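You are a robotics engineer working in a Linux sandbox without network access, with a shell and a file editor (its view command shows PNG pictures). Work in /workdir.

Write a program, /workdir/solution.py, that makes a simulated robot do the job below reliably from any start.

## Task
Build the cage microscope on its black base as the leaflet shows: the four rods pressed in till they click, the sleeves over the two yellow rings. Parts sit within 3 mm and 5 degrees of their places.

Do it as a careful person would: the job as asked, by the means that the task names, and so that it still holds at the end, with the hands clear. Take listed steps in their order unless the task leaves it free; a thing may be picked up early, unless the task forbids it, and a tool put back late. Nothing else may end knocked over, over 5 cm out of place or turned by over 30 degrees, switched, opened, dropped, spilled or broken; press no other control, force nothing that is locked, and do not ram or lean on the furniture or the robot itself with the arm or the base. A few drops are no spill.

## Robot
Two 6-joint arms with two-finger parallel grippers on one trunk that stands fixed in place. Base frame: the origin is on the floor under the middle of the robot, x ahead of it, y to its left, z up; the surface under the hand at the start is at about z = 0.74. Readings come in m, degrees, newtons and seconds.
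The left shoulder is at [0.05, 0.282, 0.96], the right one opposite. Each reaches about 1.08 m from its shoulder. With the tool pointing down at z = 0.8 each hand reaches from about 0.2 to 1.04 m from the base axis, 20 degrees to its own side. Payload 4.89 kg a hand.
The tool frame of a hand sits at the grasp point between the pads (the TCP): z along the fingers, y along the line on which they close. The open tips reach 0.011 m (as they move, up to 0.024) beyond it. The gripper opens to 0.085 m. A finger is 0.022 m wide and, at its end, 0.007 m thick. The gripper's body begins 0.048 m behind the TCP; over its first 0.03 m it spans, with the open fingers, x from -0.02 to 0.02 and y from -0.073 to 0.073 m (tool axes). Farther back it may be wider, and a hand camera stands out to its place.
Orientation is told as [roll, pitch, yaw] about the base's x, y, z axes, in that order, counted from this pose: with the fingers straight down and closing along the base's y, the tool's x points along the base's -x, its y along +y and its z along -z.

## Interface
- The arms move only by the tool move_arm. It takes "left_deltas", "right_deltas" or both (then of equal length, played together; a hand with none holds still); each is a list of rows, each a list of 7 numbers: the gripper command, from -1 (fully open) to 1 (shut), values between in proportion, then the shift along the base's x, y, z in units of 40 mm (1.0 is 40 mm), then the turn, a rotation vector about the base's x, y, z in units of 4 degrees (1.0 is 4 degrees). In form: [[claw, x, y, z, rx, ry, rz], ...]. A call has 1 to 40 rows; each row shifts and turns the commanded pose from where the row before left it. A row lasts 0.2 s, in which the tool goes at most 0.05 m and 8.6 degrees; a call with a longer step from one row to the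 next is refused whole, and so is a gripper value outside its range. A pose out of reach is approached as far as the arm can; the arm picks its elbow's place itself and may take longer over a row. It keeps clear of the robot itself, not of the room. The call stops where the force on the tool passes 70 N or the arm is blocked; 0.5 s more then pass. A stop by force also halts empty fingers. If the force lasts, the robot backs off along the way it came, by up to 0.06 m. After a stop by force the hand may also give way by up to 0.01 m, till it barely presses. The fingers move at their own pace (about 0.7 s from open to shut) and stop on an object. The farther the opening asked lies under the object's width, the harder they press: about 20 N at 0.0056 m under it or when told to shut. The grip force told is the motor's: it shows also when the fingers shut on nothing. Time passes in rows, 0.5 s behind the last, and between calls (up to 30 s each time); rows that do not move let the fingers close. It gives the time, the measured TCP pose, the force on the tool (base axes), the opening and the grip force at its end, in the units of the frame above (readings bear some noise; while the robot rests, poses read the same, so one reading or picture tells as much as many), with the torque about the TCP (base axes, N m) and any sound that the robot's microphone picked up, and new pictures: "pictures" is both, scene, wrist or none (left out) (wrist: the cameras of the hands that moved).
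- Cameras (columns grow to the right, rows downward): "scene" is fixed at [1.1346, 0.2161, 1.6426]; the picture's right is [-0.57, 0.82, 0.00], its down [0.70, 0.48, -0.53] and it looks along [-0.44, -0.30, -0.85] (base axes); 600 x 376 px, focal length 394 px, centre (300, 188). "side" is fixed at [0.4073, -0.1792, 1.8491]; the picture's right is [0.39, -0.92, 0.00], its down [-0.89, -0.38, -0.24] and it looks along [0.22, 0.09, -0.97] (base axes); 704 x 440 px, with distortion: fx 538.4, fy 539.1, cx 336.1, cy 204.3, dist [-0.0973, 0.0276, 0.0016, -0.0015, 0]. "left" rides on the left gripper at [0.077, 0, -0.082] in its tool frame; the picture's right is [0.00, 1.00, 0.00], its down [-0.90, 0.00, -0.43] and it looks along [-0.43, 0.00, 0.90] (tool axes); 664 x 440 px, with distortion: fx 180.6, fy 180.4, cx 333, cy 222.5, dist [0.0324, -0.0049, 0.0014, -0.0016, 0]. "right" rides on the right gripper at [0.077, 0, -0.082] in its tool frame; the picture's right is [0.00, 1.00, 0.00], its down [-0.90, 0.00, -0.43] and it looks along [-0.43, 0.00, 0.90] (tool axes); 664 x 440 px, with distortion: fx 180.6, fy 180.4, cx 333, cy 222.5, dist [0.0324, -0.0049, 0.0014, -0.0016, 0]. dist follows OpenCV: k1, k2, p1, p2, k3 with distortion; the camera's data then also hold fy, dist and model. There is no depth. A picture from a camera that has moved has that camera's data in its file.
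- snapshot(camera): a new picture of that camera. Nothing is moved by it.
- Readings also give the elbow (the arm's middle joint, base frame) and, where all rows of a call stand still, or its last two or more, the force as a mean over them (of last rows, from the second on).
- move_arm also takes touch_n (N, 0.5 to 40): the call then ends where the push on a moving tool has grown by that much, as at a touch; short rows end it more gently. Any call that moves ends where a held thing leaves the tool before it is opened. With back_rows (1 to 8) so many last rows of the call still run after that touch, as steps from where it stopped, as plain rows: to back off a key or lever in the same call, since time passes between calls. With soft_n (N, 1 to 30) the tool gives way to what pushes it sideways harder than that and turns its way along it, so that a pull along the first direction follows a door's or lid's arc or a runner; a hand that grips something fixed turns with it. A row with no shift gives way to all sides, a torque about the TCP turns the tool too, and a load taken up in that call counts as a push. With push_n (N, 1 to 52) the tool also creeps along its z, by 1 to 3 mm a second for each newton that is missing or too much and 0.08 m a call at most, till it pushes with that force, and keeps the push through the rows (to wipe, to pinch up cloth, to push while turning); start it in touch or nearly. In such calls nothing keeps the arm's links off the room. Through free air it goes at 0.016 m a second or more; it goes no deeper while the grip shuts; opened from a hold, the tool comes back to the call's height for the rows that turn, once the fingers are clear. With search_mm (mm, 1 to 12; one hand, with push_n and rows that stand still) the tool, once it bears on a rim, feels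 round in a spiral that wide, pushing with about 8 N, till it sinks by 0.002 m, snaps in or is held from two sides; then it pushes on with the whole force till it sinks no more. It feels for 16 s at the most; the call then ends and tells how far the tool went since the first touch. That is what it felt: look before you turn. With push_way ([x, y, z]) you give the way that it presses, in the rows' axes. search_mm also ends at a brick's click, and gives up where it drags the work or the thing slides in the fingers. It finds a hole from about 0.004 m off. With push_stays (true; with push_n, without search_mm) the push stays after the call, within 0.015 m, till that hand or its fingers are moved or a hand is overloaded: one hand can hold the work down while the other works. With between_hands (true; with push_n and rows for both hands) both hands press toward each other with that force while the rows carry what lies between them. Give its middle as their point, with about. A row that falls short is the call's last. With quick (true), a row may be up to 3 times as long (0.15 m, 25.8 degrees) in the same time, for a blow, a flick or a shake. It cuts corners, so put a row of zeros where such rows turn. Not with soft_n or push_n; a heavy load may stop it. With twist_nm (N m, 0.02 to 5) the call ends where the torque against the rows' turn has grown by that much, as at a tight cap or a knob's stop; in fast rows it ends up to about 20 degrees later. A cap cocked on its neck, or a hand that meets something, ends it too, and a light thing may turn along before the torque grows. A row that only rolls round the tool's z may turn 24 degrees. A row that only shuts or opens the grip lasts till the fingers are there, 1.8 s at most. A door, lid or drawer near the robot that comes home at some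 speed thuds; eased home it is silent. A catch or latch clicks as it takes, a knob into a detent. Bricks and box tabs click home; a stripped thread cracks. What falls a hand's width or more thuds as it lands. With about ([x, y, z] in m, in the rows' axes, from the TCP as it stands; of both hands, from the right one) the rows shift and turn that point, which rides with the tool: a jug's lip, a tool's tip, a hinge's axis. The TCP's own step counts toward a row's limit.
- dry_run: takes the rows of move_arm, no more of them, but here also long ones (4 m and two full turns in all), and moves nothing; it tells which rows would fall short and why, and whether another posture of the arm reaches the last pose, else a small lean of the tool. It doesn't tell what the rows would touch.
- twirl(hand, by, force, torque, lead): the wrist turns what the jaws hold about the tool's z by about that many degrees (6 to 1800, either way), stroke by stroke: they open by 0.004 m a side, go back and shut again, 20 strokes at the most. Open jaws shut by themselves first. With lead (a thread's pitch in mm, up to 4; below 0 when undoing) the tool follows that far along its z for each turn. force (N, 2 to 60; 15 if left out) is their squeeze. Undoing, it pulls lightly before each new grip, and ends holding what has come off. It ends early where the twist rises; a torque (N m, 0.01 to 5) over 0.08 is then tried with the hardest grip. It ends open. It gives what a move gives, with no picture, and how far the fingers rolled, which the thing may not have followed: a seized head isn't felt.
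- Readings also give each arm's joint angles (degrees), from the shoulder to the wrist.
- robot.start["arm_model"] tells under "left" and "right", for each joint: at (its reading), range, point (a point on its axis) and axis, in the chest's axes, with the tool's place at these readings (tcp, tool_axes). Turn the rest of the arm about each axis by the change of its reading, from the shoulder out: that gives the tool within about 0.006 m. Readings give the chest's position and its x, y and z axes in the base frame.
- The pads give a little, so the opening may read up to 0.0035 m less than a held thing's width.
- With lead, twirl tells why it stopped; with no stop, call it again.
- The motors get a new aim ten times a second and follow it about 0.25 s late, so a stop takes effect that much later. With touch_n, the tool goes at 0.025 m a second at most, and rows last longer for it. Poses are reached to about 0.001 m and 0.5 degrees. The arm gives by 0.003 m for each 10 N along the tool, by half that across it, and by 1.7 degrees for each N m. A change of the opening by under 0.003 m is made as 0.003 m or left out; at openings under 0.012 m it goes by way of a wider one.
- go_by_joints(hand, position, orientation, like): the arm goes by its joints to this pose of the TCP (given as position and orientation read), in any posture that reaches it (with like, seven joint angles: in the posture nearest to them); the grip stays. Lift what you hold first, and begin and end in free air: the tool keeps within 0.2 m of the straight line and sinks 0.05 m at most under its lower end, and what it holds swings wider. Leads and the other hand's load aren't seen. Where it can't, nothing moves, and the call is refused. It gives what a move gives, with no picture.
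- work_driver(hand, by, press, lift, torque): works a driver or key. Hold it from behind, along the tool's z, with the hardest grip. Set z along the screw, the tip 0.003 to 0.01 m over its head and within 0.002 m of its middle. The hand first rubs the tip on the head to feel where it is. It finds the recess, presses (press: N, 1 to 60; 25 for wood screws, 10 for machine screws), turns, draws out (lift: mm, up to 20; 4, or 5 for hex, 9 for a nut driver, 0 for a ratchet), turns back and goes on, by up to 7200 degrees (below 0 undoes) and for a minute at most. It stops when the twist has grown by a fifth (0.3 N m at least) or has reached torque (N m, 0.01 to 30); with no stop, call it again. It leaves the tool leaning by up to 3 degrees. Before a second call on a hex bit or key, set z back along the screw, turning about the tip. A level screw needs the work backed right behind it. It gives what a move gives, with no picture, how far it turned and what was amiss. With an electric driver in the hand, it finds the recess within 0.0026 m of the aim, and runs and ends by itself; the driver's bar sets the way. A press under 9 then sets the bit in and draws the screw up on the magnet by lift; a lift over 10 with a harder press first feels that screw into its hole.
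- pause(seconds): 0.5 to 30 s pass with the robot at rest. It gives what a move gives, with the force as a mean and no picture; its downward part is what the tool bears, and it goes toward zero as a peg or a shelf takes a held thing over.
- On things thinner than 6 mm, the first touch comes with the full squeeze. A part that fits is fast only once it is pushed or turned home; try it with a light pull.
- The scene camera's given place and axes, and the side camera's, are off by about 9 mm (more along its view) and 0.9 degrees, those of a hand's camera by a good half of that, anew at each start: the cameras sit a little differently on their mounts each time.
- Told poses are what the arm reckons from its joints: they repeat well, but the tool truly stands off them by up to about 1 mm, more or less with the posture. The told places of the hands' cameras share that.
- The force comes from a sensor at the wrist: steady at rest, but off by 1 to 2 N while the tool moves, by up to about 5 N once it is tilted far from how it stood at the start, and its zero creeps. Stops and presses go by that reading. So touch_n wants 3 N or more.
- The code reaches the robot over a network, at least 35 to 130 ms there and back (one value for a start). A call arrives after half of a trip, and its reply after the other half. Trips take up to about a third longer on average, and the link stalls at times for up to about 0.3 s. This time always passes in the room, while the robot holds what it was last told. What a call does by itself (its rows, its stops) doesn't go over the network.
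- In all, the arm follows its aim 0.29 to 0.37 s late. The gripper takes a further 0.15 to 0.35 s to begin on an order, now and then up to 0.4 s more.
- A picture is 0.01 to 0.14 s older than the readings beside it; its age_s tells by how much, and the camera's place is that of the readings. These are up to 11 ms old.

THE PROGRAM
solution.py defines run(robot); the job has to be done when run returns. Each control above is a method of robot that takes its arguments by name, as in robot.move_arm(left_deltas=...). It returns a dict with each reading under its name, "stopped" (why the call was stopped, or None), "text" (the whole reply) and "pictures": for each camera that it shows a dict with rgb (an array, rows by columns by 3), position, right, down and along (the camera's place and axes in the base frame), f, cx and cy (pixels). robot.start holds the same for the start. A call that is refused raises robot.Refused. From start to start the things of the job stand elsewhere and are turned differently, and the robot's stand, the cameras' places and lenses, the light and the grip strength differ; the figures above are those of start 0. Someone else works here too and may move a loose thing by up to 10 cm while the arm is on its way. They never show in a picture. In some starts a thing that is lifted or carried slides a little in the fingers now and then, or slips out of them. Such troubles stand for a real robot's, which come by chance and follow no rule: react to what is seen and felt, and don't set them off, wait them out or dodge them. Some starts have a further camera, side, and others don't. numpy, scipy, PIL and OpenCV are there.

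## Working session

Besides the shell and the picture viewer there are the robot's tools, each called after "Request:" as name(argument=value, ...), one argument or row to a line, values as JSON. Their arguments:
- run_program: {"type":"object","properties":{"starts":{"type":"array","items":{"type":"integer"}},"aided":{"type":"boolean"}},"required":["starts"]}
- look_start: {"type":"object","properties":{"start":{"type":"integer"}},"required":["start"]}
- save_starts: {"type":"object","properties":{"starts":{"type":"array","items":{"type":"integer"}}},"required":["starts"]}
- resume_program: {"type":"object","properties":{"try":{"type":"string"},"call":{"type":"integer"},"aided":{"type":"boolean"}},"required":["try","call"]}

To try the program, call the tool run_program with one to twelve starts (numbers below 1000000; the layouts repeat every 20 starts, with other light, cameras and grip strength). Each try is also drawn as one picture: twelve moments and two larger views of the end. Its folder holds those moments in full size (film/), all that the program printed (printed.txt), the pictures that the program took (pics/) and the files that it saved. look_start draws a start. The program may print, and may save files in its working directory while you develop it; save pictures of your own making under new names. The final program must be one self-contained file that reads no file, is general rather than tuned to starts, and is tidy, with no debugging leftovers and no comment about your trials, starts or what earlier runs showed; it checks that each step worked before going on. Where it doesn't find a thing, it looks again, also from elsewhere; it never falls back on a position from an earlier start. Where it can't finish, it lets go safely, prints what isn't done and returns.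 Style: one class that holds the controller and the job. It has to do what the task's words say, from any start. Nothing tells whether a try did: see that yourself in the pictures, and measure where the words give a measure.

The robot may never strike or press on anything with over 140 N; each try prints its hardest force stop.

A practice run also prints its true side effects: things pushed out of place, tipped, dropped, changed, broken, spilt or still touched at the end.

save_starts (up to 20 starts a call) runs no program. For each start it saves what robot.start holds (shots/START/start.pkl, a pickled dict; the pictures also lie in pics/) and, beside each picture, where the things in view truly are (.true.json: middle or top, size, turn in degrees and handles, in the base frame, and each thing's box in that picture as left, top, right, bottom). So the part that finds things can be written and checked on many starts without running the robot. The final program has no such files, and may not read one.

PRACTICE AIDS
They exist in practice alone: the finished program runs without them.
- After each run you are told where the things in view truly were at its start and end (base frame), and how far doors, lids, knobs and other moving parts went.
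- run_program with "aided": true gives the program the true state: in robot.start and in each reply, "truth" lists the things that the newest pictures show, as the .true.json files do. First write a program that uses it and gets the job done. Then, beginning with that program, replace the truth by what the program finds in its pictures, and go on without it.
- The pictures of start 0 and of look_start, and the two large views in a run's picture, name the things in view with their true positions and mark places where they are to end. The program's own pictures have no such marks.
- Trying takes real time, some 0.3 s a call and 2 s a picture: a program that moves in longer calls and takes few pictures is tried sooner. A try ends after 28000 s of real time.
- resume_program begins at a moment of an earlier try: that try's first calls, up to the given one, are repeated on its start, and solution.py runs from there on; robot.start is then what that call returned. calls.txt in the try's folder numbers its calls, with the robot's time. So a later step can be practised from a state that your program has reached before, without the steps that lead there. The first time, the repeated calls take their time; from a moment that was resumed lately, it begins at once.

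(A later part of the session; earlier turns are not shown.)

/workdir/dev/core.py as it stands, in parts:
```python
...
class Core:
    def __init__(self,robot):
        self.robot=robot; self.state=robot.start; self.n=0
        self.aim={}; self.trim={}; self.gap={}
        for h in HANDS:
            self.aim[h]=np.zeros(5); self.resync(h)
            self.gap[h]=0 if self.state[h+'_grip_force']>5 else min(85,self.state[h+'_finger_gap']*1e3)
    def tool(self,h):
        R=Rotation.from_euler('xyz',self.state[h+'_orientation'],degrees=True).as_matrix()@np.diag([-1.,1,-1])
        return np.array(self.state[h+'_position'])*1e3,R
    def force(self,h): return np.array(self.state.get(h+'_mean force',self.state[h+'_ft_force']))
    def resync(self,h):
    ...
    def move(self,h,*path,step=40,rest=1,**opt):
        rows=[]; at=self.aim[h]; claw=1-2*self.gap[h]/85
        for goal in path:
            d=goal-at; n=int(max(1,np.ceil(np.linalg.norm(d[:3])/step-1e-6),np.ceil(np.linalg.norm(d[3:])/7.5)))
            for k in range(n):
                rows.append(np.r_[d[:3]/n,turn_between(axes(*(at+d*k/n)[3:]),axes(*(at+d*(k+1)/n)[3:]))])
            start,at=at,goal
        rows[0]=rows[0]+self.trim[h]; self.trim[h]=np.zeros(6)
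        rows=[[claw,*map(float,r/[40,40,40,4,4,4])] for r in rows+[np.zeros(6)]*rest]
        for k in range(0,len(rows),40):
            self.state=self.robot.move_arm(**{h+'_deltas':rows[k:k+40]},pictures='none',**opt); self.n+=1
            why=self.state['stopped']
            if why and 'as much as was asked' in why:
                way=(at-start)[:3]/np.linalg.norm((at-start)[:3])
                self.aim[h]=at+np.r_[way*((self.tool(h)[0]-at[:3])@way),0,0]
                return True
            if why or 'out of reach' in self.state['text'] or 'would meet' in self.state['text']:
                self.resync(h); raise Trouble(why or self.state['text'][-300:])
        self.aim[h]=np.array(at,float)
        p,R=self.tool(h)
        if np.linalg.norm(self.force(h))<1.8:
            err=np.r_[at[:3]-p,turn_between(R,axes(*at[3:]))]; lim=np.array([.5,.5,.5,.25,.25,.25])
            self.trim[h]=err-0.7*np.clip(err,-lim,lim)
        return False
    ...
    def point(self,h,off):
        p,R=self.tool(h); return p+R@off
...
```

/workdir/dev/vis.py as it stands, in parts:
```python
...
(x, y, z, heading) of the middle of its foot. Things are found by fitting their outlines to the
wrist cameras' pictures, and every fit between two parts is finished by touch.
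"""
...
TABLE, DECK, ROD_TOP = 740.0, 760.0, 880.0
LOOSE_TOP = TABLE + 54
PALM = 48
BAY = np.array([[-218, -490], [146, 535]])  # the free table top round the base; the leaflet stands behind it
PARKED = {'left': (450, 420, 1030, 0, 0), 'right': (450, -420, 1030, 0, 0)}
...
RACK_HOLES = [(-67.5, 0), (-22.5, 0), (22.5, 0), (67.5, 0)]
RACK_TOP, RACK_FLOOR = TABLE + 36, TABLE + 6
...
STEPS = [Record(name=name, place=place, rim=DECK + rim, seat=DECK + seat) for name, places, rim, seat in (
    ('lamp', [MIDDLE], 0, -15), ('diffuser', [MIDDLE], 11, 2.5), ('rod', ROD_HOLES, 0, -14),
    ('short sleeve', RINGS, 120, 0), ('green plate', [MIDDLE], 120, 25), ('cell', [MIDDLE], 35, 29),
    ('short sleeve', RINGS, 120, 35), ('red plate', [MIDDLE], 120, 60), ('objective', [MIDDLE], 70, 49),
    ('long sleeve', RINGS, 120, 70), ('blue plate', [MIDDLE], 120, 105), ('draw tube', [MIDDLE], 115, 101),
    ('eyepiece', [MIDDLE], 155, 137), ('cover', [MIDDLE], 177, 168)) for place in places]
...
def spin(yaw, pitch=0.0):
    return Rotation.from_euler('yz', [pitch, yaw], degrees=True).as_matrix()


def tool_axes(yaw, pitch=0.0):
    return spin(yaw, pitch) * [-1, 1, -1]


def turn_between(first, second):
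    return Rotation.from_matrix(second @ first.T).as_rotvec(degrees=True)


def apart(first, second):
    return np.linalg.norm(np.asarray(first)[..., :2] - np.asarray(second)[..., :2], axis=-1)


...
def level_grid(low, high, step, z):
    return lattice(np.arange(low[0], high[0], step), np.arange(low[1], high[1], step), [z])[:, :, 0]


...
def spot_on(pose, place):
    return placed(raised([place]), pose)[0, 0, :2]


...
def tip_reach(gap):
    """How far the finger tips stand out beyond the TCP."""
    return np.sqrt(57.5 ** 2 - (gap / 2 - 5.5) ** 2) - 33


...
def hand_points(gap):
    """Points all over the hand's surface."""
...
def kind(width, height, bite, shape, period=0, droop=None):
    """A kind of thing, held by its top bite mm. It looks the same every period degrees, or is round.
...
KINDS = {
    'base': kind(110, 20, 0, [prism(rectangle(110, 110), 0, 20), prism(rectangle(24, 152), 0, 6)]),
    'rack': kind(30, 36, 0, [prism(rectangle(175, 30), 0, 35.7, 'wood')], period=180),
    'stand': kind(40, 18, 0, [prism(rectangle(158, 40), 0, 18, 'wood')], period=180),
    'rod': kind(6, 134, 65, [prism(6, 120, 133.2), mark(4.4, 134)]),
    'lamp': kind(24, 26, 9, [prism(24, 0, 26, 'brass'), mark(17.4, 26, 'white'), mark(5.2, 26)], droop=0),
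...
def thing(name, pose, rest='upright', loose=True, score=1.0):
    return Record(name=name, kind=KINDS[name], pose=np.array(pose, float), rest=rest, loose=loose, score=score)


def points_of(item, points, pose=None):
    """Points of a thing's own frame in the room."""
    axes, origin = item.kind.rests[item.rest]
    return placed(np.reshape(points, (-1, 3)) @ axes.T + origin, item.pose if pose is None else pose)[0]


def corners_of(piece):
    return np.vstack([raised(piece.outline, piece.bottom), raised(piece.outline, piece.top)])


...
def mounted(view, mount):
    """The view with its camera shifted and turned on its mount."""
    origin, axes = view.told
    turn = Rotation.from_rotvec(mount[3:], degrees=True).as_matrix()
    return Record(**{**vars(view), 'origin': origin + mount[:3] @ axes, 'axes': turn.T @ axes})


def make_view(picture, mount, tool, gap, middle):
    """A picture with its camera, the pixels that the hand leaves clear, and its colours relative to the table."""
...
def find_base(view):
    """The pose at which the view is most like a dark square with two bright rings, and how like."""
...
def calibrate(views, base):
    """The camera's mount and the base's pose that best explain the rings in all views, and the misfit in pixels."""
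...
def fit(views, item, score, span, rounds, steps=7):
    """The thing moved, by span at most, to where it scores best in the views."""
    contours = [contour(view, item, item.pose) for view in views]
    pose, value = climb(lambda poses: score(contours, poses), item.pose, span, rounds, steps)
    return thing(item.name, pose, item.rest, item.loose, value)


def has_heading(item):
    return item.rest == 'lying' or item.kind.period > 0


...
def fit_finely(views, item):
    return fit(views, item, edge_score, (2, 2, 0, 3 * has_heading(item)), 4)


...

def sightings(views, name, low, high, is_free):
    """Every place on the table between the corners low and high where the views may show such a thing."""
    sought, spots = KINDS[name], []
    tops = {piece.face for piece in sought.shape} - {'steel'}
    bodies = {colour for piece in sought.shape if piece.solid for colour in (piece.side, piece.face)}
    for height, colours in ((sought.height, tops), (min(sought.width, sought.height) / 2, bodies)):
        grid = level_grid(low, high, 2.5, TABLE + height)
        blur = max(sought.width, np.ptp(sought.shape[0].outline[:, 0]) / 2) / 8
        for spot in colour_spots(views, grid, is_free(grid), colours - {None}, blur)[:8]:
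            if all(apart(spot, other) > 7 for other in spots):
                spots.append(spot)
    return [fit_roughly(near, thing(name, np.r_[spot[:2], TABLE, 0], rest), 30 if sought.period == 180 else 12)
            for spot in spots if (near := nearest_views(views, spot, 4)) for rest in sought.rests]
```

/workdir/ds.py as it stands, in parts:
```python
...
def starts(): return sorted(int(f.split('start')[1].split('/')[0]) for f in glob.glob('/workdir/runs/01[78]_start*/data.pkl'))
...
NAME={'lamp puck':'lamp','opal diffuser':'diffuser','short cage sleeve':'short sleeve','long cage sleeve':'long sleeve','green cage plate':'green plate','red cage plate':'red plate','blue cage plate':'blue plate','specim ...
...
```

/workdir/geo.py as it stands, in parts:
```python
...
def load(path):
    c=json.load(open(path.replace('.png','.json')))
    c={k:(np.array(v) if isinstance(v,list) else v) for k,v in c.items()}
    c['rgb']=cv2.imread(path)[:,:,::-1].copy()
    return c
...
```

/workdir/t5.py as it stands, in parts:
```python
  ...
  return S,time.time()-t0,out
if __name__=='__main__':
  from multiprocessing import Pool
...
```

```bash
cd /workdir; python3 - <<'E'
s=open('dev/vis.py').read()
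s=s.replace("def sightings(views, name, low, high, is_free):","def sightings(views, name, rests, low, high, is_free):").replace("blur)[:8]:","blur)[:12]:").replace("for rest in sought.rests]","for rest in rests if rest in sought.rests]")
open('dev/vis.py','w').write(s)
E
cat > dev/job.py <<'E'


# ---------------------------------------------------------------- the robot and its job

class MicroscopeBuilder:
    """Drives the two arms and builds the microscope. A step that goes wrong raises RuntimeError and is tried again."""

    def __init__(self, robot):
        self.robot, self.state = robot, robot.start
        self.shoulder = {hand: (np.add(self.state['arm_model'][hand]['point'][0], self.state['chest position'])) * 1e3
                         for hand in PARKED}
        self.aim = {hand: np.zeros(5) for hand in PARKED}
        self.gap = {hand: 85 for hand in PARKED}
        self.mount = {hand: np.zeros(6) for hand in PARKED}
        self.base = {hand: np.array([680, -80, DECK, 0]) for hand in PARKED}
        self.trim, self.things, self.held = {}, [], None
        self.todo = list(STEPS)
        self.hand = 'right'
        for hand in PARKED:
            self.adopt_pose(hand)

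    # ------------------------------------------------------------ readings and plain moves

    def tool(self, hand=None):
        hand = hand or self.hand
        turn = Rotation.from_euler('xyz', self.state[hand + '_orientation'], degrees=True).as_matrix()
        return np.array(self.state[hand + '_position']) * 1e3, turn * [-1, 1, -1]

    def force(self):
        return np.array(self.state.get(self.hand + '_mean force', self.state[self.hand + '_ft_force']))

    def opening(self):
        return self.state[self.hand + '_finger_gap'] * 1e3

    def here(self, z=None):
        pose = self.aim[self.hand].copy()
        pose[2] = pose[2] if z is None else z
        return pose

    def adopt_pose(self, hand):
        """Takes the measured pose as the aim."""
        position, axes = self.tool(hand)
        yaw = np.degrees(np.arctan2(-axes[0, 1], axes[1, 1]))
        ahead = spin(yaw).T @ axes[:, 2]
        pitch = np.degrees(np.arctan2(-ahead[0], -ahead[2]))
        self.aim[hand] = np.r_[position, yaw, pitch]
        self.trim[hand] = np.r_[0, 0, 0, turn_between(axes, tool_axes(yaw, pitch))]

    def play(self, rows, **options):
        claw = 1 - 2 * self.gap[self.hand] / 85
        rows = [[claw, *map(float, row / [40, 40, 40, 4, 4, 4])] for row in rows]
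        self.state = self.robot.move_arm(**{self.hand + '_deltas': rows}, pictures='none', **options)
        why = self.state['stopped']
        if why and 'as much as was asked' in why:
            return True
        if why or 'out of reach' in self.state['text'] or 'would meet' in self.state['text']:
            self.adopt_pose(self.hand)
            raise RuntimeError(why or 'the arm fell short of its aim')
        return False

    def move(self, *path, step=30, rest=1, touch=None):
        """Goes through the poses in rows of step mm at most. With touch (N), stops at a touch and returns True."""
        hand, rows = self.hand, []
        for start, goal in zip((self.here(), *path), path):
            count = int(max(1, np.ceil(np.linalg.norm((goal - start)[:3]) / step - 1e-6),
                            np.ceil(np.linalg.norm((goal - start)[3:]) / 7.5)))
            poses = np.linspace(start, goal, count + 1)
            rows += [np.r_[(b - a)[:3], turn_between(tool_axes(*a[3:]), tool_axes(*b[3:]))]
                     for a, b in zip(poses, poses[1:])]
        rows[0], self.trim[hand] = rows[0] + self.trim[hand], np.zeros(6)
        rows += [np.zeros(6)] * (0 if touch else rest)
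        self.aim[hand] = np.array(goal, float)
        for first in range(0, len(rows), 40):
            if self.play(rows[first:first + 40], **({'touch_n': touch} if touch else {})):
                way = (goal - start)[:3] / np.linalg.norm((goal - start)[:3])
                self.aim[hand][:3] += way * ((self.tool()[0] - goal[:3]) @ way)
                return True
        if np.linalg.norm(self.force()) < 1.8:
            position, axes = self.tool()
            error = np.r_[goal[:3] - position, turn_between(axes, tool_axes(*goal[3:]))]
            scatter = np.repeat([0.5, 0.25], 3)
            self.trim[hand] = error - 0.7 * np.clip(error, -scatter, scatter)
        return False

    def rise(self, by, **options):
        return self.move(self.here() + [0, 0, by, 0, 0], **options)

    def grip(self, gap):
        """Sets the opening; 0 shuts the fingers on what is between them."""
        gap = round(min(gap, 85))
        if gap != self.gap[self.hand]:
            self.gap[self.hand] = gap
            self.play([np.zeros(6)] * 2)

    def look(self):
        picture = self.robot.snapshot(camera=self.hand)['pictures'][self.hand]
        return make_view(picture, self.mount[self.hand], self.tool(), self.opening(), self.base[self.hand])

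    # ------------------------------------------------------------ the room, and ways through it

    def beyond_reach(self, hand, pose):
        """How much too far from the shoulder a pose is."""
        wrist = pose[:3] - 242 * tool_axes(*pose[3:])[:, 2] - self.shoulder[hand]
        reach = np.sqrt(max(813 ** 2 - wrist[2] ** 2, 0)) + 100 - 1.2 * abs(pose[4])
        return np.linalg.norm(wrist[:2]) - np.hypot(reach, 134)

    def within_reach(self, pose):
        outward = pose[:2] - self.shoulder[self.hand][:2]
        excess = max(self.beyond_reach(self.hand, pose), 0)
        return np.r_[pose[:2] - outward / np.linalg.norm(outward) * excess, pose[2:]]

    def height_map(self, margin, without=None):
        """A function that tells how high the known things stand at points, all grown sideways by the margin."""
        base = self.base['right']
        corner, cell = base[:2] - [500, 800], 2.0
        x, y, _ = np.moveaxis(level_grid((-500, -800), (500, 800), cell, 0), -1, 0)
        heights = TABLE + np.clip(1.5 * (x - BAY[1, 0]), 0, 270)
        heights[(x > BAY[1, 0] + 40) & (y > 100)] = TABLE + 270
        heights[y < BAY[0, 1]] = np.where(x > 55, TABLE + 140, TABLE + 14)[y < BAY[0, 1]]
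        for item in self.things:
            for piece in item.kind.shape if item is not without else []:
                points = points_of(item, corners_of(piece))
                cover = np.zeros(heights.shape, np.uint8)
                cv2.fillConvexPoly(cover, cv2.convexHull(((points[:, :2] - corner) / cell)[:, ::-1].round().astype(np.int32)), 1)
                heights = np.maximum(heights, cover * points[:, 2].max())
        size = 2 * int(margin / cell) + 1
        heights = cv2.dilate(heights, cv2.getStructuringElement(cv2.MORPH_ELLIPSE, (size, size)))

        def height_at(points):
            index = np.clip(((points[..., :2] - corner) / cell).round().astype(int), 0, np.array(heights.shape) - 1)
            return heights[index[..., 0], index[..., 1]]
        return height_at

    @staticmethod
    def depth(points, pose, height_at, floor=TABLE):
        """How far points of the tool frame would stick into things at this pose; below 0 they are clear."""
        points = pose[:3] + points @ tool_axes(*pose[3:]).T
        return (np.maximum(height_at(points), floor) - points[:, 2]).max()

    def travel(self, goal):
        """Goes to the goal, or as near above it as is clear, no higher than the things on the way ask."""
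        start, goal = self.here(), np.array(goal, float)
        points = hand_points(round(self.opening()))
        if self.held:
            points = np.vstack([points, self.held.foot + self.held.body])
        height_at = self.height_map(10)
        path = np.linspace(start, goal, int(max(apart(start, goal) / 22, np.abs(goal - start)[3:].max() / 6)) + 2)
        needed = np.array([pose[2] + self.depth(points, pose, height_at, LOOSE_TOP) + 12 for pose in path])
        z = np.maximum(path[:, 2], np.maximum(needed, np.maximum(np.r_[needed[1:], 0], np.r_[0, needed[:-1]])))
        path[:, 2] = np.minimum(np.maximum.accumulate(z), np.maximum.accumulate(z[::-1])[::-1])
        path = [self.within_reach(pose) for pose in [*path, np.r_[goal[:2], max(goal[2], needed[-1]), goal[3:]]]]
        if path[0][2] > start[2] + 8:
            self.move(path[0], step=20)
        self.move(*path[1:])

    def use(self, hand):
        """Makes this the working hand, with the other one out of its way."""
        for other, place in PARKED.items():
            if other != hand and np.abs(self.aim[other] - place).max() > 5:
                self.hand = other
                self.travel(place)
        self.hand = hand

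    def look_from(self, xy, z, yaw=0):
        """A view with the camera at this place, or as near as the arm gets."""
        self.travel(np.r_[np.r_[xy, z] - tool_axes(yaw) @ [77, 0, -82], yaw, 0])
        return self.look()

    # ------------------------------------------------------------ finding things

    def locate_base(self):
        self.use('right')
        for x, y in ((600, -70), (520, -70), (600, -220), (600, 80)):
            self.move(self.here(1000), np.array([x, y, 1000, 0, -15]))
            base, match = find_base(self.look())
            if match > 0.6:
                self.base = {hand: base for hand in PARKED}
                self.things = [thing('base', base - [0, 0, DECK - TABLE, 0], loose=False)]
                return
        raise RuntimeError('the base is nowhere to be seen')

    def survey(self, hand):
        """Views from above of this hand's half of the bay."""
        self.use(hand)
        self.grip(85)
        side = 1 if hand == 'left' else -1
        return [self.look_from(self.base[hand][:2] + [x, side * y], 1012)
                for x, y in ((-130, 120), (-130, 360), (0, 360), (0, 120))]

    def calibrate_hand(self, hand):
        """Learns from the rings how the camera sits and where this arm has the base. Returns its survey."""
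        views = self.survey(hand)
        close, middle = [], self.base[hand][:2]
        self.move(self.within_reach(np.r_[middle, self.here()[2], 0, 0]))
        for turn in (0, 20, -20):
            for back, z, yaw in ((0, 820, -90), (0, 820, 0), (0, 820, 90), (-77, 850, 90), (-77, 850, 0), (-77, 850, -90)):
                self.travel(np.r_[middle - back * spin(yaw + turn)[:2, 0], z, yaw + turn, 0])
                close.append(self.look())
            mount, base, misfit = calibrate(close + views, self.base[hand])
            if misfit < 0.4:
                self.mount[hand], self.base[hand] = mount, base
                self.move(self.within_reach(self.here(930)))
                return [mounted(view, mount) for view in views]
        raise RuntimeError(f'the {hand} camera does not make out the yellow rings')

    def lacking(self, name):
        wanted = 1 if name in ('rack', 'stand') else sum(step.name == name for step in self.todo)
        return wanted - sum(item.name == name and item.loose for item in self.things)

    def take_stock(self, views, middle=None, radius=0):
        """Finds the loose things anew: all over the bay, or within the radius of a point."""
        low, high = BAY + self.base['right'][:2]
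        if middle is not None:
            low, high = np.maximum(low, middle[:2] - radius), np.minimum(high, middle[:2] + radius)
        names = [name for name in KINDS if name not in ('base', 'rod')]
        self.things = [item for item in self.things if not item.loose or item.name in ('rod', 'rack', 'stand')
                       or (item.pose[:2] < low).any() or (item.pose[:2] > high).any()]
        for group, rests, least in ((names[:2], ['upright'], 0.5), (names[2:], ['upright'], 0.7),
                                    (names[2:], ['upright', 'lying'], 0.3)):
            height_at = self.height_map(2)
            found = [item for name in group if self.lacking(name) > 0
                     for item in sightings(views, name, rests, low, high, lambda grid: height_at(grid) <= TABLE)]
            for item in sorted(found, key=lambda item: -item.score):
                if item.score > least and self.lacking(item.name) > 0 and self.height_map(2)(item.pose) <= TABLE:
                    self.things.append(item)
                    if item.name == 'rack':
                        self.things += [thing('rod', np.r_[spot_on(item.pose, hole), RACK_FLOOR, 0]) for hole in RACK_HOLES]

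    def look_round(self, point):
        """Looks from three sides at the table round a point and finds what is there."""
        self.grip(85)
        views = [self.look_from(point[:2] + offset, 985) for offset in ((-70, -70), (-70, 70), (30, 0))]
        self.take_stock(views, point, 150)

    def find(self, name):
        """A loose thing of this kind: an upright one near the base for choice."""
        for again in (True, True, False):
            items = [item for item in self.things if item.name == name and item.loose]
            if items:
                return min(items, key=lambda item: apart(item.pose, self.base['right']) + 900 * (item.rest != 'upright'))
            if again:
                self.take_stock(self.survey('left') + self.survey('right'))
        raise RuntimeError(f'no {name} is to be seen')

    def discard(self, item):
        self.things = [other for other in self.things if other is not item]

    # ------------------------------------------------------------ taking things

    def foot(self):
        position, axes = self.tool()
        return position + axes @ self.held.foot

    def pose_with_foot_at(self, xy, z, yaw, pitch=0):
        standing_so = np.abs(self.here()[3:] - [yaw, pitch]).max() < 0.01
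        axes = self.tool()[1] if standing_so else tool_axes(yaw, pitch)
        return np.r_[np.r_[xy, z] - axes @ self.held.foot, yaw, pitch]

    def entry(self, hand, step):
        """The tool's pose with a step's part just over the place where it enters."""
        sought = KINDS[step.name]
        yaw = self.base[hand][3] + 45 * np.sign(step.place[0] * step.place[1])
        z = step.rim + 35 + sought.height - sought.bite + tip_reach(sought.width)
        return np.r_[spot_on(self.base[hand], step.place), z, yaw, 0]

    @staticmethod
    def grasp(item, yaw, pitch):
        """The tool's pose for taking a thing by its top, the pads' corners clear of the table."""
        width, height, bite = item.kind.width, item.kind.height, item.kind.bite
        behind_top = min(bite, 16) - 4 if item.rest == 'lying' else bite - 8
        middle, along = points_of(item, (0, 0, height - behind_top))[0], tool_axes(yaw, pitch)[:, 2]
        lowest = middle[2] + 8 * along[2] - 11 * np.linalg.norm(along[:2])
        middle[2] += max(TABLE + 1.5 - lowest, 0)
        return np.r_[middle - (tip_reach(width) - 8) * along, yaw, pitch]

    def plan_grasp(self, item, step, hands):
        """The hand, yaw and pitch that take a thing with most room, and if may be can bring it to its place."""
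        points = hand_points(round(item.kind.width + 11))
        maps = [(self.height_map(2, item), 30), (self.height_map(8, item), 3)]
        period = 180 if item.rest == 'lying' else item.kind.period
        yaws = [yaw for yaw in (item.pose[3] % period + period * np.arange(-3, 3) if period else range(-120, 121, 15))
                if abs(yaw) <= 125]

        def cost(choice):
            hand, yaw, pitch = choice
            pose = self.grasp(item, yaw, pitch)
            beyond = max(self.beyond_reach(hand, pose + [0, 0, 35, 0, 0]), 0)
            crowding = sum(weight * np.clip(self.depth(points, pose, height_at), 0, 30) for height_at, weight in maps)
            across = max((self.base[hand][1] - pose[1]) * (1 if hand == 'left' else -1), 0)
            handed_on = self.beyond_reach(hand, self.entry(hand, step)) > 0
            return 300 * beyond + crowding + 100 * handed_on + 8 * abs(pitch) + abs(yaw) / 10 + across / 10 + 5 * (hand != self.hand)
        return min(product(hands, yaws, (0, -20, 20)), key=cost)

    def close_on(self, item):
        """Shuts the fingers on a thing and notes how it sits in them."""
        position, axes = self.tool()
        foot, top = points_of(item, [(0, 0, 0), (0, 0, item.kind.height)])
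        body = points_of(item, np.vstack([corners_of(piece) for piece in item.kind.shape] + [np.zeros(3)]))
        self.grip(0)
        if abs(self.opening() - item.kind.width) > 1.5:
            raise RuntimeError(f'the fingers missed the {item.name}')
        self.discard(item)
        self.held = Record(item=item, foot=(foot - position) @ axes * [1, 0, 1], body=(body - foot) @ axes,
                           up=(top - foot) @ axes / item.kind.height)

    def check_hold(self):
        if abs(self.opening() - self.held.item.kind.width) > 2:
            raise RuntimeError(f'the {self.held.item.name} has left the fingers')

    def pick(self, item, step, hands):
        """Takes a thing from the table, going by close views of it."""
        hand, yaw, pitch = self.plan_grasp(item, step, hands)
        self.use(hand)
        self.grip(item.kind.width + 11)
        self.travel(self.grasp(item, yaw, pitch) + [0, 0, 35, 0, 0])
        views = [self.look()]
        seen = fit(views, item, colour_score, (7, 7, 0, 8 * has_heading(item)), 3)
        if seen.score < 0.4 * item.score or apart(seen.pose, item.pose) > 5:
            raise RuntimeError(f'the {item.name} is not where it was')
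        seen = fit_finely(views, seen)
        yaw += seen.pose[3] - item.pose[3]
        item.pose = seen.pose
        pose = self.grasp(item, yaw, pitch)
        self.move(np.r_[pose[:2], pose[2] + 25, pose[3:]], step=15)
        if self.move(pose, step=5, touch=5):
            raise RuntimeError(f'something is in the way to the {item.name}')
        self.close_on(item)
        self.rise(20, step=10)
        self.check_hold()

    def pick_rod(self, rod, hand):
        """Draws a rod from the rack, the tool leaning as the rod does."""
        self.use(hand)
        self.grip(24)
        views = []
        for yaw in (70, 0):
            self.travel(np.r_[rod.pose[:2], ROD_TOP + 36, yaw, 0])
            views.append(self.look())
        rack = self.find('rack')
        rack.pose = fit_finely(views, fit(views, rack, colour_score, (5, 5, 0, 2), 2)).pose
        hole = min((spot_on(rack.pose, place) for place in RACK_HOLES), key=lambda xy: apart(xy, rod.pose))
        top = fit(views, thing('rod', np.r_[hole, RACK_FLOOR, 0]), edge_score, (6, 6, 0, 0), 4, 15)
        lean = (top.pose[0] - hole[0]) / (ROD_TOP - RACK_TOP + 10)
        rod.pose[:2] = hole - [20 * lean, 0]
        pitch = np.degrees(np.arctan(lean))
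        reach = rod.kind.height - rod.kind.bite + tip_reach(rod.kind.width)
        pose = np.r_[rod.pose[:3] - reach * tool_axes(0, pitch)[:, 2], 0, pitch]
        self.move(np.r_[pose[:2], self.here()[2], pose[3:]])
        if self.move(pose, step=5, touch=5):
            raise RuntimeError('something is in the way to the rod')
        foot = (rod.pose[:3] - self.tool()[0]) @ self.tool()[1] * [1, 0, 1]
        self.close_on(rod)
        self.held.foot = foot
        self.rise(45, step=10)
        self.check_hold()

    # ------------------------------------------------------------ setting things down

    def release(self, pose, rest='upright', loose=True):
        """Lets go of the held thing, which then stands at this pose."""
        item = thing(self.held.item.name, pose, rest, loose, self.held.item.score)
        self.held = None
        self.things.append(item)
        self.grip(item.kind.width + (8 if item.name == 'rod' else 5))
        return item

    def lower_to(self, z, press=5):
        """Lowers the held thing till its foot is at this height or meets something. True at a touch."""
        if self.foot()[2] - z > 14 and self.rise(z + 10 - self.foot()[2], step=3, touch=press + 3):
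            return True
        return self.rise(z - self.foot()[2], step=1, touch=press)

    def free_spots(self):
        """Spots on the table that both hands reach, the roomiest and nearest first."""
        grid = level_grid(*(self.base['right'][:2] + [(-180, -260), (100, 260)]), 10, TABLE)
        room = cv2.distanceTransform((self.height_map(4)(grid) <= TABLE).astype(np.uint8), cv2.DIST_L2, 5) * 10
        worth = np.minimum(room, 75) - apart(grid, self.here()) / 30
        return [spot for spot in grid.reshape(-1, 3)[np.argsort(-worth.ravel())][:400]
                if all(self.beyond_reach(hand, np.r_[spot[:2], 900, 0, 0]) < -20 for hand in PARKED)]

    def roomiest(self, poses_for):
        """The free spot and yaw at which the hand is clear in all of the poses that poses_for(spot, yaw) gives."""
        points, height_at = hand_points(round(self.held.item.kind.width + 5)), self.height_map(6)
        best = None
        for spot, yaw in product(self.free_spots()[::4], (0, 30, -30, 60, -60, 90, -90, 120, -120)):
            cost = max(max(self.depth(points, pose, height_at) - 1, self.beyond_reach(self.hand, pose) + 30)
                       for pose in poses_for(spot, yaw))
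            if best is None or cost < best[0]:
                best = cost, spot, yaw
            if cost <= 0:
                break
        return best[1:]

    def set_down(self):
        """Stands the held thing on a free spot of the table."""
        up = self.held.up
        pitch = np.degrees(np.arctan2(-up[0], -up[2]))
        spot, yaw = self.roomiest(lambda spot, yaw: [self.pose_with_foot_at(spot[:2], TABLE, yaw, pitch)])
        self.travel(self.pose_with_foot_at(spot[:2], TABLE + 30, yaw, pitch))
        self.check_hold()
        self.lower_to(TABLE - 3)
        self.release(np.r_[self.foot()[:2], TABLE, yaw])
        self.rise(40, step=15)

    def stand_up(self):
        """Lays the lying thing that is held on a free spot, takes it again aslant and turns it upright."""
        item, (yaw, pitch) = self.held.item, self.here()[3:]
        ahead = np.cos(np.radians(item.pose[3] - yaw)) > 0
        slant = 55 if ahead else -35
        upright = slant + (item.kind.droop - 90) * (1 if ahead else -1)

        def laid(spot, yaw):
            return thing(item.name, np.r_[spot, yaw + 180 * (not ahead)], 'lying')

        def poses_for(spot, yaw):
            standing = thing(item.name, np.r_[spot, 0])
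            return [self.grasp(laid(spot, yaw), yaw, p) for p in (pitch, slant)] + [self.grasp(standing, yaw, upright)]

        spot, yaw = self.roomiest(poses_for)
        lying = laid(spot, yaw)
        flat = self.grasp(lying, yaw, pitch)
        self.travel(flat + [0, 0, 30, 0, 0])
        self.check_hold()
        self.move(flat + [0, 0, 12, 0, 0], step=10)
        self.move(flat - [0, 0, 1, 0, 0], step=1.5, touch=4)
        lying = self.release(lying.pose, 'lying')
        self.move(*(self.grasp(lying, yaw, p) + [0, 0, 2, 0, 0] for p in np.linspace(pitch, slant, 10)))
        self.move(self.grasp(lying, yaw, slant))
        self.close_on(lying)
        self.rise(70, step=10)
        pivot = self.here()[:3] + 15 * tool_axes(yaw, slant)[:, 2]
        self.move(*(np.r_[pivot - 15 * tool_axes(yaw, p)[:, 2], yaw, p] for p in np.linspace(slant, upright, 14)))
        self.check_hold()
        self.move(self.pose_with_foot_at(spot[:2], TABLE + 15, yaw, upright), step=10)
        self.lower_to(TABLE - 4, press=3)
        self.release(np.r_[self.foot()[:2], TABLE, 0])
        self.rise(LOOSE_TOP + 20 - TABLE, step=10)

    # ------------------------------------------------------------ fitting things together

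    def feel(self, xy, rim):
        """Gets the held thing's foot into its fit at xy: comes down on the rim, then hops to the likeliest spot left."""
        yaw = self.here()[3]
        self.move(self.pose_with_foot_at(xy, rim + 7, yaw), step=12)
        self.move(self.pose_with_foot_at(xy, rim + 3, yaw))
        if not self.rise(-7, step=1, touch=4):
            return
        top = self.foot()[2]
        offsets = level_grid((-4, -4), (4.01, 4.01), 0.1, 0)
        odds = (1 + (((offsets @ spin(yaw))[..., :2] / (0.9, 0.5)) ** 2).sum(-1) / 3) ** -2.5
        for hop in range(24):
            odds *= 1 - 0.9 * np.exp(-(apart(offsets, self.foot()[:2] - xy) / 0.55) ** 4)
            best = offsets.reshape(-1, 3)[cv2.GaussianBlur(odds, (0, 0), 3.5).argmax(), :2]
            over = self.pose_with_foot_at(xy + best, top + 1.5, yaw)
            detour = over + [2 * (-1) ** hop, 2 * (-1) ** (hop // 2), 0, 0, 0]
            self.move(*[self.here(over[2])] * 2, detour, over, over, *(over - [0, 0, down, 0, 0] for down in (1, 2, 3, 4)), rest=2)
            self.check_hold()
            if self.foot()[2] < top - 0.7:
                self.rise(-3, step=1, rest=2)
                if self.foot()[2] < top - 3:
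                    return
        raise RuntimeError(f'the {self.held.item.name} does not go in')

    def enter_rod(self, hole, middle, face, yaw):
        """Puts the held rod into a hole. A touch on the face beside the hole tells how far it stands out of the fingers."""
        beside = hole + 14 * (hole - middle[:2]) / apart(hole, middle)
        self.travel(self.pose_with_foot_at(beside, face + 35, yaw))
        self.check_hold()
        self.move(self.pose_with_foot_at(beside, face + 35, yaw), step=15)
        if not self.rise(-41, step=2, touch=4):
            raise RuntimeError('the rod does not reach down to its hole')
        self.held.foot[2] += self.foot()[2] - face
        self.rise(7)
        self.feel(hole, face)

    def return_rod(self):
        """Puts the held rod into the rack's empty hole that is nearest to the right arm."""
        rack = self.find('rack')
        holes = [spot_on(rack.pose, place) for place in RACK_HOLES]
        hole = min((xy for xy in holes if all(apart(xy, item.pose) > 10 for item in self.things if item.name == 'rod')),
                   key=lambda xy: apart(xy, self.shoulder['right']))
        self.enter_rod(hole, rack.pose, RACK_TOP, 0)
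        self.lower_to(RACK_FLOOR - 2)
        self.release(np.r_[hole, RACK_FLOOR, 0])
        self.move(self.here(ROD_TOP + 36), step=15)

    def fit_rod(self, step):
        rods = [item for item in self.things if item.name == 'rod' and item.loose]
        if not rods:
            raise RuntimeError('no rod is left in the rack')
        rod = min(rods, key=lambda item: apart(item.pose, self.shoulder['right']))
        over_rod = np.r_[rod.pose[:2], ROD_TOP + 36, 0, 0]
        if self.beyond_reach('left', self.entry('left', step)) < -10:
            self.pick_rod(rod, 'left')
        else:
            if self.beyond_reach('right', over_rod) > 0:
                self.pick_rod(rod, 'left')
                self.return_rod()
                rod = self.things[-1]
            self.pick_rod(rod, 'right')
        entry = self.entry(self.hand, step)
        self.enter_rod(entry[:2], self.base[self.hand], DECK, entry[3])
        self.lower_to(step.seat - 2, press=6)
        for _ in range(20):
            if 'snap' in self.heard() or self.force()[2] > 55:
                break
            self.rise(-3, step=1, rest=2)
        clicked = 'snap' in self.heard()
        self.rise(max(self.force()[2], 0) / 2)
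        self.release(np.r_[entry[:2], step.seat, 0], loose=False)
        self.move(self.here(ROD_TOP + 40), step=15)
        if not clicked:
            print('A rod is in its hole, but was not heard to click.')

    def heard(self):
        return ' '.join(line for line in self.state['text'].splitlines() if line.startswith('heard'))

    def fetch(self, step):
        """Gets the step's part upright into an upright hand that reaches its place."""
        hands = list(PARKED)
        for _ in range(4):
            item = self.find(step.name)
            self.sought = item.pose
            self.pick(item, step, hands)
            if item.rest == 'lying':
                self.stand_up()
            elif self.here()[4] != 0 or self.beyond_reach(self.hand, self.entry(self.hand, step)) > 0:
                self.set_down()
            else:
                return
        raise RuntimeError(f'no hand gets the {step.name} to its place')

    def measure_slide(self):
        """Looks at the held thing and corrects how far down it sits in the fingers."""
        item = thing(self.held.item.name, np.r_[self.foot(), self.here()[3]])
        views = [self.look()]
        seen = fit(views, fit(views, item, colour_score, (0, 0, 14, 0), 2, 15), edge_score, (0, 0, 2, 0), 3)
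        slide = item.pose[2] - seen.pose[2]
        if slide > 1.5:
            self.held.foot[2] += slide

    def fit_part(self, step):
        self.fetch(step)
        entry = self.entry(self.hand, step)
        xy, yaw = entry[:2], entry[3]
        self.travel(self.pose_with_foot_at(xy, step.rim + 20, yaw))
        self.check_hold()
        self.measure_slide()
        lowest = step.seat - 2
        if any(item.name == 'rod' and not item.loose for item in self.things):
            lowest = max(lowest, ROD_TOP - PALM + 1.5 - self.held.foot[2])
        if lowest < step.rim - 4:
            self.feel(xy, step.rim)
        else:
            for above in (8, 4):
                self.move(self.pose_with_foot_at(xy, lowest + above, yaw), step=10)
        self.lower_to(lowest)
        self.check_hold()
        if self.foot()[2] > max(lowest, step.seat) + 3:
            raise RuntimeError(f'the {step.name} sticks above its seat')
        item = self.release(np.r_[xy, step.seat, self.base[self.hand][3]], loose=False)
        self.rise(45, step=15)
        self.check_seated(item)

    def check_seated(self, item):
        views = [self.look()]

    # ------------------------------------------------------------ the job

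    def recover(self):
        """Frees the hand after a setback, and looks again at the table where it happened."""
        where = self.tool()[0]
        self.rise(30, step=10)
        if self.held and abs(self.opening() - self.held.item.kind.width) < 2:
            if self.held.item.name == 'rod':
                self.return_rod()
            else:
                self.set_down()
        else:
            self.held = None
            self.look_round(where)

    def build(self):
        self.locate_base()
        self.take_stock(self.calibrate_hand('right') + self.calibrate_hand('left'))
        while self.todo:
            step = self.todo[0]
            for attempt in range(5):
                try:
                    (self.fit_rod if step.name == 'rod' else self.fit_part)(step)
                    break
                except RuntimeError as setback:
                    print(f'Setback: {setback}.')
                    self.recover()
            else:
                raise RuntimeError(f'the {step.name} could not be fitted')
            self.todo.pop(0)

    def run(self):
        try:
            self.build()
            print('The microscope is built.')
        except (RuntimeError, self.robot.Refused) as trouble:
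            print(f'Stopped: {trouble}. Not done:', ', '.join(step.name for step in self.todo))
        self.use(None)


def run(robot):
    MicroscopeBuilder(robot).run()
E
cat > dev/tail.py <<'E'


# DEBUG
import pickle, time, traceback
np.set_printoptions(precision=1, suppress=True, linewidth=200)
cv2.setNumThreads(1)
class Debug(MicroscopeBuilder):
    def __init__(self, robot):
        self.log = []; self.n = 0; self.tag = []
        super().__init__(robot)
    def say(self, *a):
        print(f"[{self.n} t{self.state['time_s']:.0f} {(self.hand or '-')[0]}]", *a, flush=True)
    def play(self, rows, **o):
        self.n += 1
        try: return super().play(rows, **o)
        finally:
            h = self.heard()
            if h: self.say(h)
    def look(self):
        self.n += 1
        r = self.robot.snapshot(camera=self.hand); pic = r['pictures'][self.hand]
        self.truth = r.get('truth')
        self.log.append(dict(n=self.n, pic={k: (cv2.imencode('.png', v)[1] if k == 'rgb' else v) for k, v in pic.items()}, hand=self.hand, mount=self.mount[self.hand], tool=self.tool(), gap=self.opening(), base=self.base[self.hand], truth=self.truth, tag=list(self.tag), step=20 - len(self.todo),
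                             held=self.held and (self.held.item.name, self.held.foot.copy()), things=[(t.name, t.pose.copy(), t.rest, t.loose, t.score) for t in self.things]))
        return make_view(pic, self.mount[self.hand], self.tool(), self.opening(), self.base[self.hand])
def wrap(name, after=None):
    f = getattr(MicroscopeBuilder, name)
    def g(self, *a, **k):
        self.tag.append(name)
        try:
            n = self.n; r = f(self, *a, **k)
            if after: after(self, n, r, *a)
            return r
        finally: self.tag.pop()
    setattr(Debug, name, g)
wrap('calibrate_hand', lambda s, n, r, h: s.say('cal', s.mount[h], s.base[h]))
wrap('take_stock', lambda s, n, r, *a: s.say('stock', {k: s.lacking(k) for k in KINDS if k != 'base' and s.lacking(k)}, [(t.name, t.rest[0], t.pose[[0, 1, 3]].round().tolist(), round(float(t.score), 2)) for t in s.things if t.loose and (t.score < 0.5 or t.rest != 'upright')]))
wrap('pick', lambda s, n, r, *a: s.say('picked', s.held.item.name, s.held.item.pose, s.here()[3:], s.held.foot, round(s.opening(), 1)))
wrap('pick_rod', lambda s, n, r, *a: s.say('picked rod', s.held.item.pose, s.here()[3:], s.held.foot))
wrap('feel', lambda s, n, r, xy, rim: s.say('  in after', s.n - n - 3, s.foot()[:2] - xy, s.held.foot))
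wrap('lower_to', lambda s, n, r, z: s.say('  down', r, round(s.foot()[2] - z, 1), s.force()))
wrap('measure_slide'); wrap('check_seated'); wrap('look_round'); wrap('survey')
for name in ('set_down', 'stand_up', 'return_rod', 'recover'): wrap(name, lambda s, n, r, name=name: s.say('did', name, s.tool()[0]))
def run(robot):
    x = Debug(robot); t = time.process_time()
    try: x.run()
    except Exception: traceback.print_exc(file=__import__('sys').stdout)
    print('cpu', round(time.process_time() - t))
    pickle.dump(x.log, open('log.pkl', 'wb'))
E
cat > build.sh <<'E'
#!/bin/bash
cd /workdir; cat dev/vis.py dev/job.py > dev/main.py
if [ "$1" = final ]; then cp dev/main.py solution.py; else cat dev/main.py dev/tail.py $1 > solution.py; fi
python3 -m py_compile solution.py
E
chmod +x build.sh; ./build.sh
cat > t9.py <<'E'
from ds import *
import main,time
from main import *
cv2.setNumThreads(1)
def fake(S):
  st=pickle.load(open(f'shots/{S%20}/start.pkl','rb')); return MicroscopeBuilder(Record(start=st))
def one(S):
  V=views(S,('survey',)); B=V[0].base; x=fake(S); x.base={h:B for h in PARKED}; x.things=[thing('base',B-[0,0,20,0],loose=False)]
  t=time.time(); x.take_stock(V); t=time.time()-t
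  T={(NAME[t['name']],tuple(t['centre'])):t for v in V for t in v.truth}; bad=[]
  for (n,c),tt in T.items():
    if not any(i.name==n and apart(i.pose,np.array(c)*1e3)<4 and (i.rest=='lying')==(tt['tilt']>30) for i in x.things): bad.append((n,c))
  t2=time.time(); plans=[]
  for step in STEPS:
    if step.name=='rod':
      r=[i for i in x.things if i.name=='rod' and i.loose][0]; x.discard(r); x.things.append(thing('rod',np.r_[spot_on(B,step.place),step.seat,0],loose=False)); plans.append('L' if x.beyond_reach('left',x.entry('left',step))<-10 else 'R'); continue
    c=[i for i in x.things if i.name==step.name and i.loose]
    if not c: continue
    i=x.find(step.name); h,yaw,p=x.plan_grasp(i,step,list(PARKED)); g=x.grasp(i,yaw,p); d=x.depth(hand_points(round(i.kind.width+11)),g,x.height_map(2,i))
    plans.append(h[0]+('!%d'%d if d>0 else '')+('p%d'%p if p else '')+('>' if x.beyond_reach(h,x.entry(h,step))>0 else ''))
    x.discard(i); x.things.append(thing(step.name,np.r_[spot_on(B,step.place),step.seat,0],loose=False))
  return S,round(t),bad,' '.join(plans),round(time.time()-t2)
if __name__=='__main__':
  from multiprocessing import Pool
  for r in Pool(2).map(one,starts()): print(*r)
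E
export OMP_NUM_THREADS=1 OPENBLAS_NUM_THREADS=1; time python3 t9.py
```

```text
20 43 [] r l R L L L r r l r r l l r r l l r r r 2
21 29 [] r r L L L L r l l r l l l l l l l r r r 2
22 31 [] r r L L L L l l r r l l l r l l l r r l 2
23 33 [] r r L L L L l r l r l l l l r l l r r r 2
24 29 [] l r L L L L l l l l l r r r r l l r r r 2
25 28 [] r r L L L L l r l l l l l r l l l r r r 2
26 33 [] r r R R R L r r r r r l> l> r r rp-20 r r r r 2
27 40 [] r r R R R L r r r r l> l> l> r r r r r r r 2
28 33 [] r r L L L L r r l r l l l r rp-20 l l l r l 2
29 25 [] r r L L L L r r l r l l l l l l l r l r 2
30 32 [] r r L L L L r r l r l l l l l l r r r r 2
31 25 [] r l L L L L r l l r l l l r l l l r r r 2
32 32 [] r r L L L L l l l r l l l r r l l r r r 2
34 45 [] r r L L L L l r l r l l l r l l l l!25 r l 2
real	4m33.835s
user	8m3.636s
sys	0m0.686s
```

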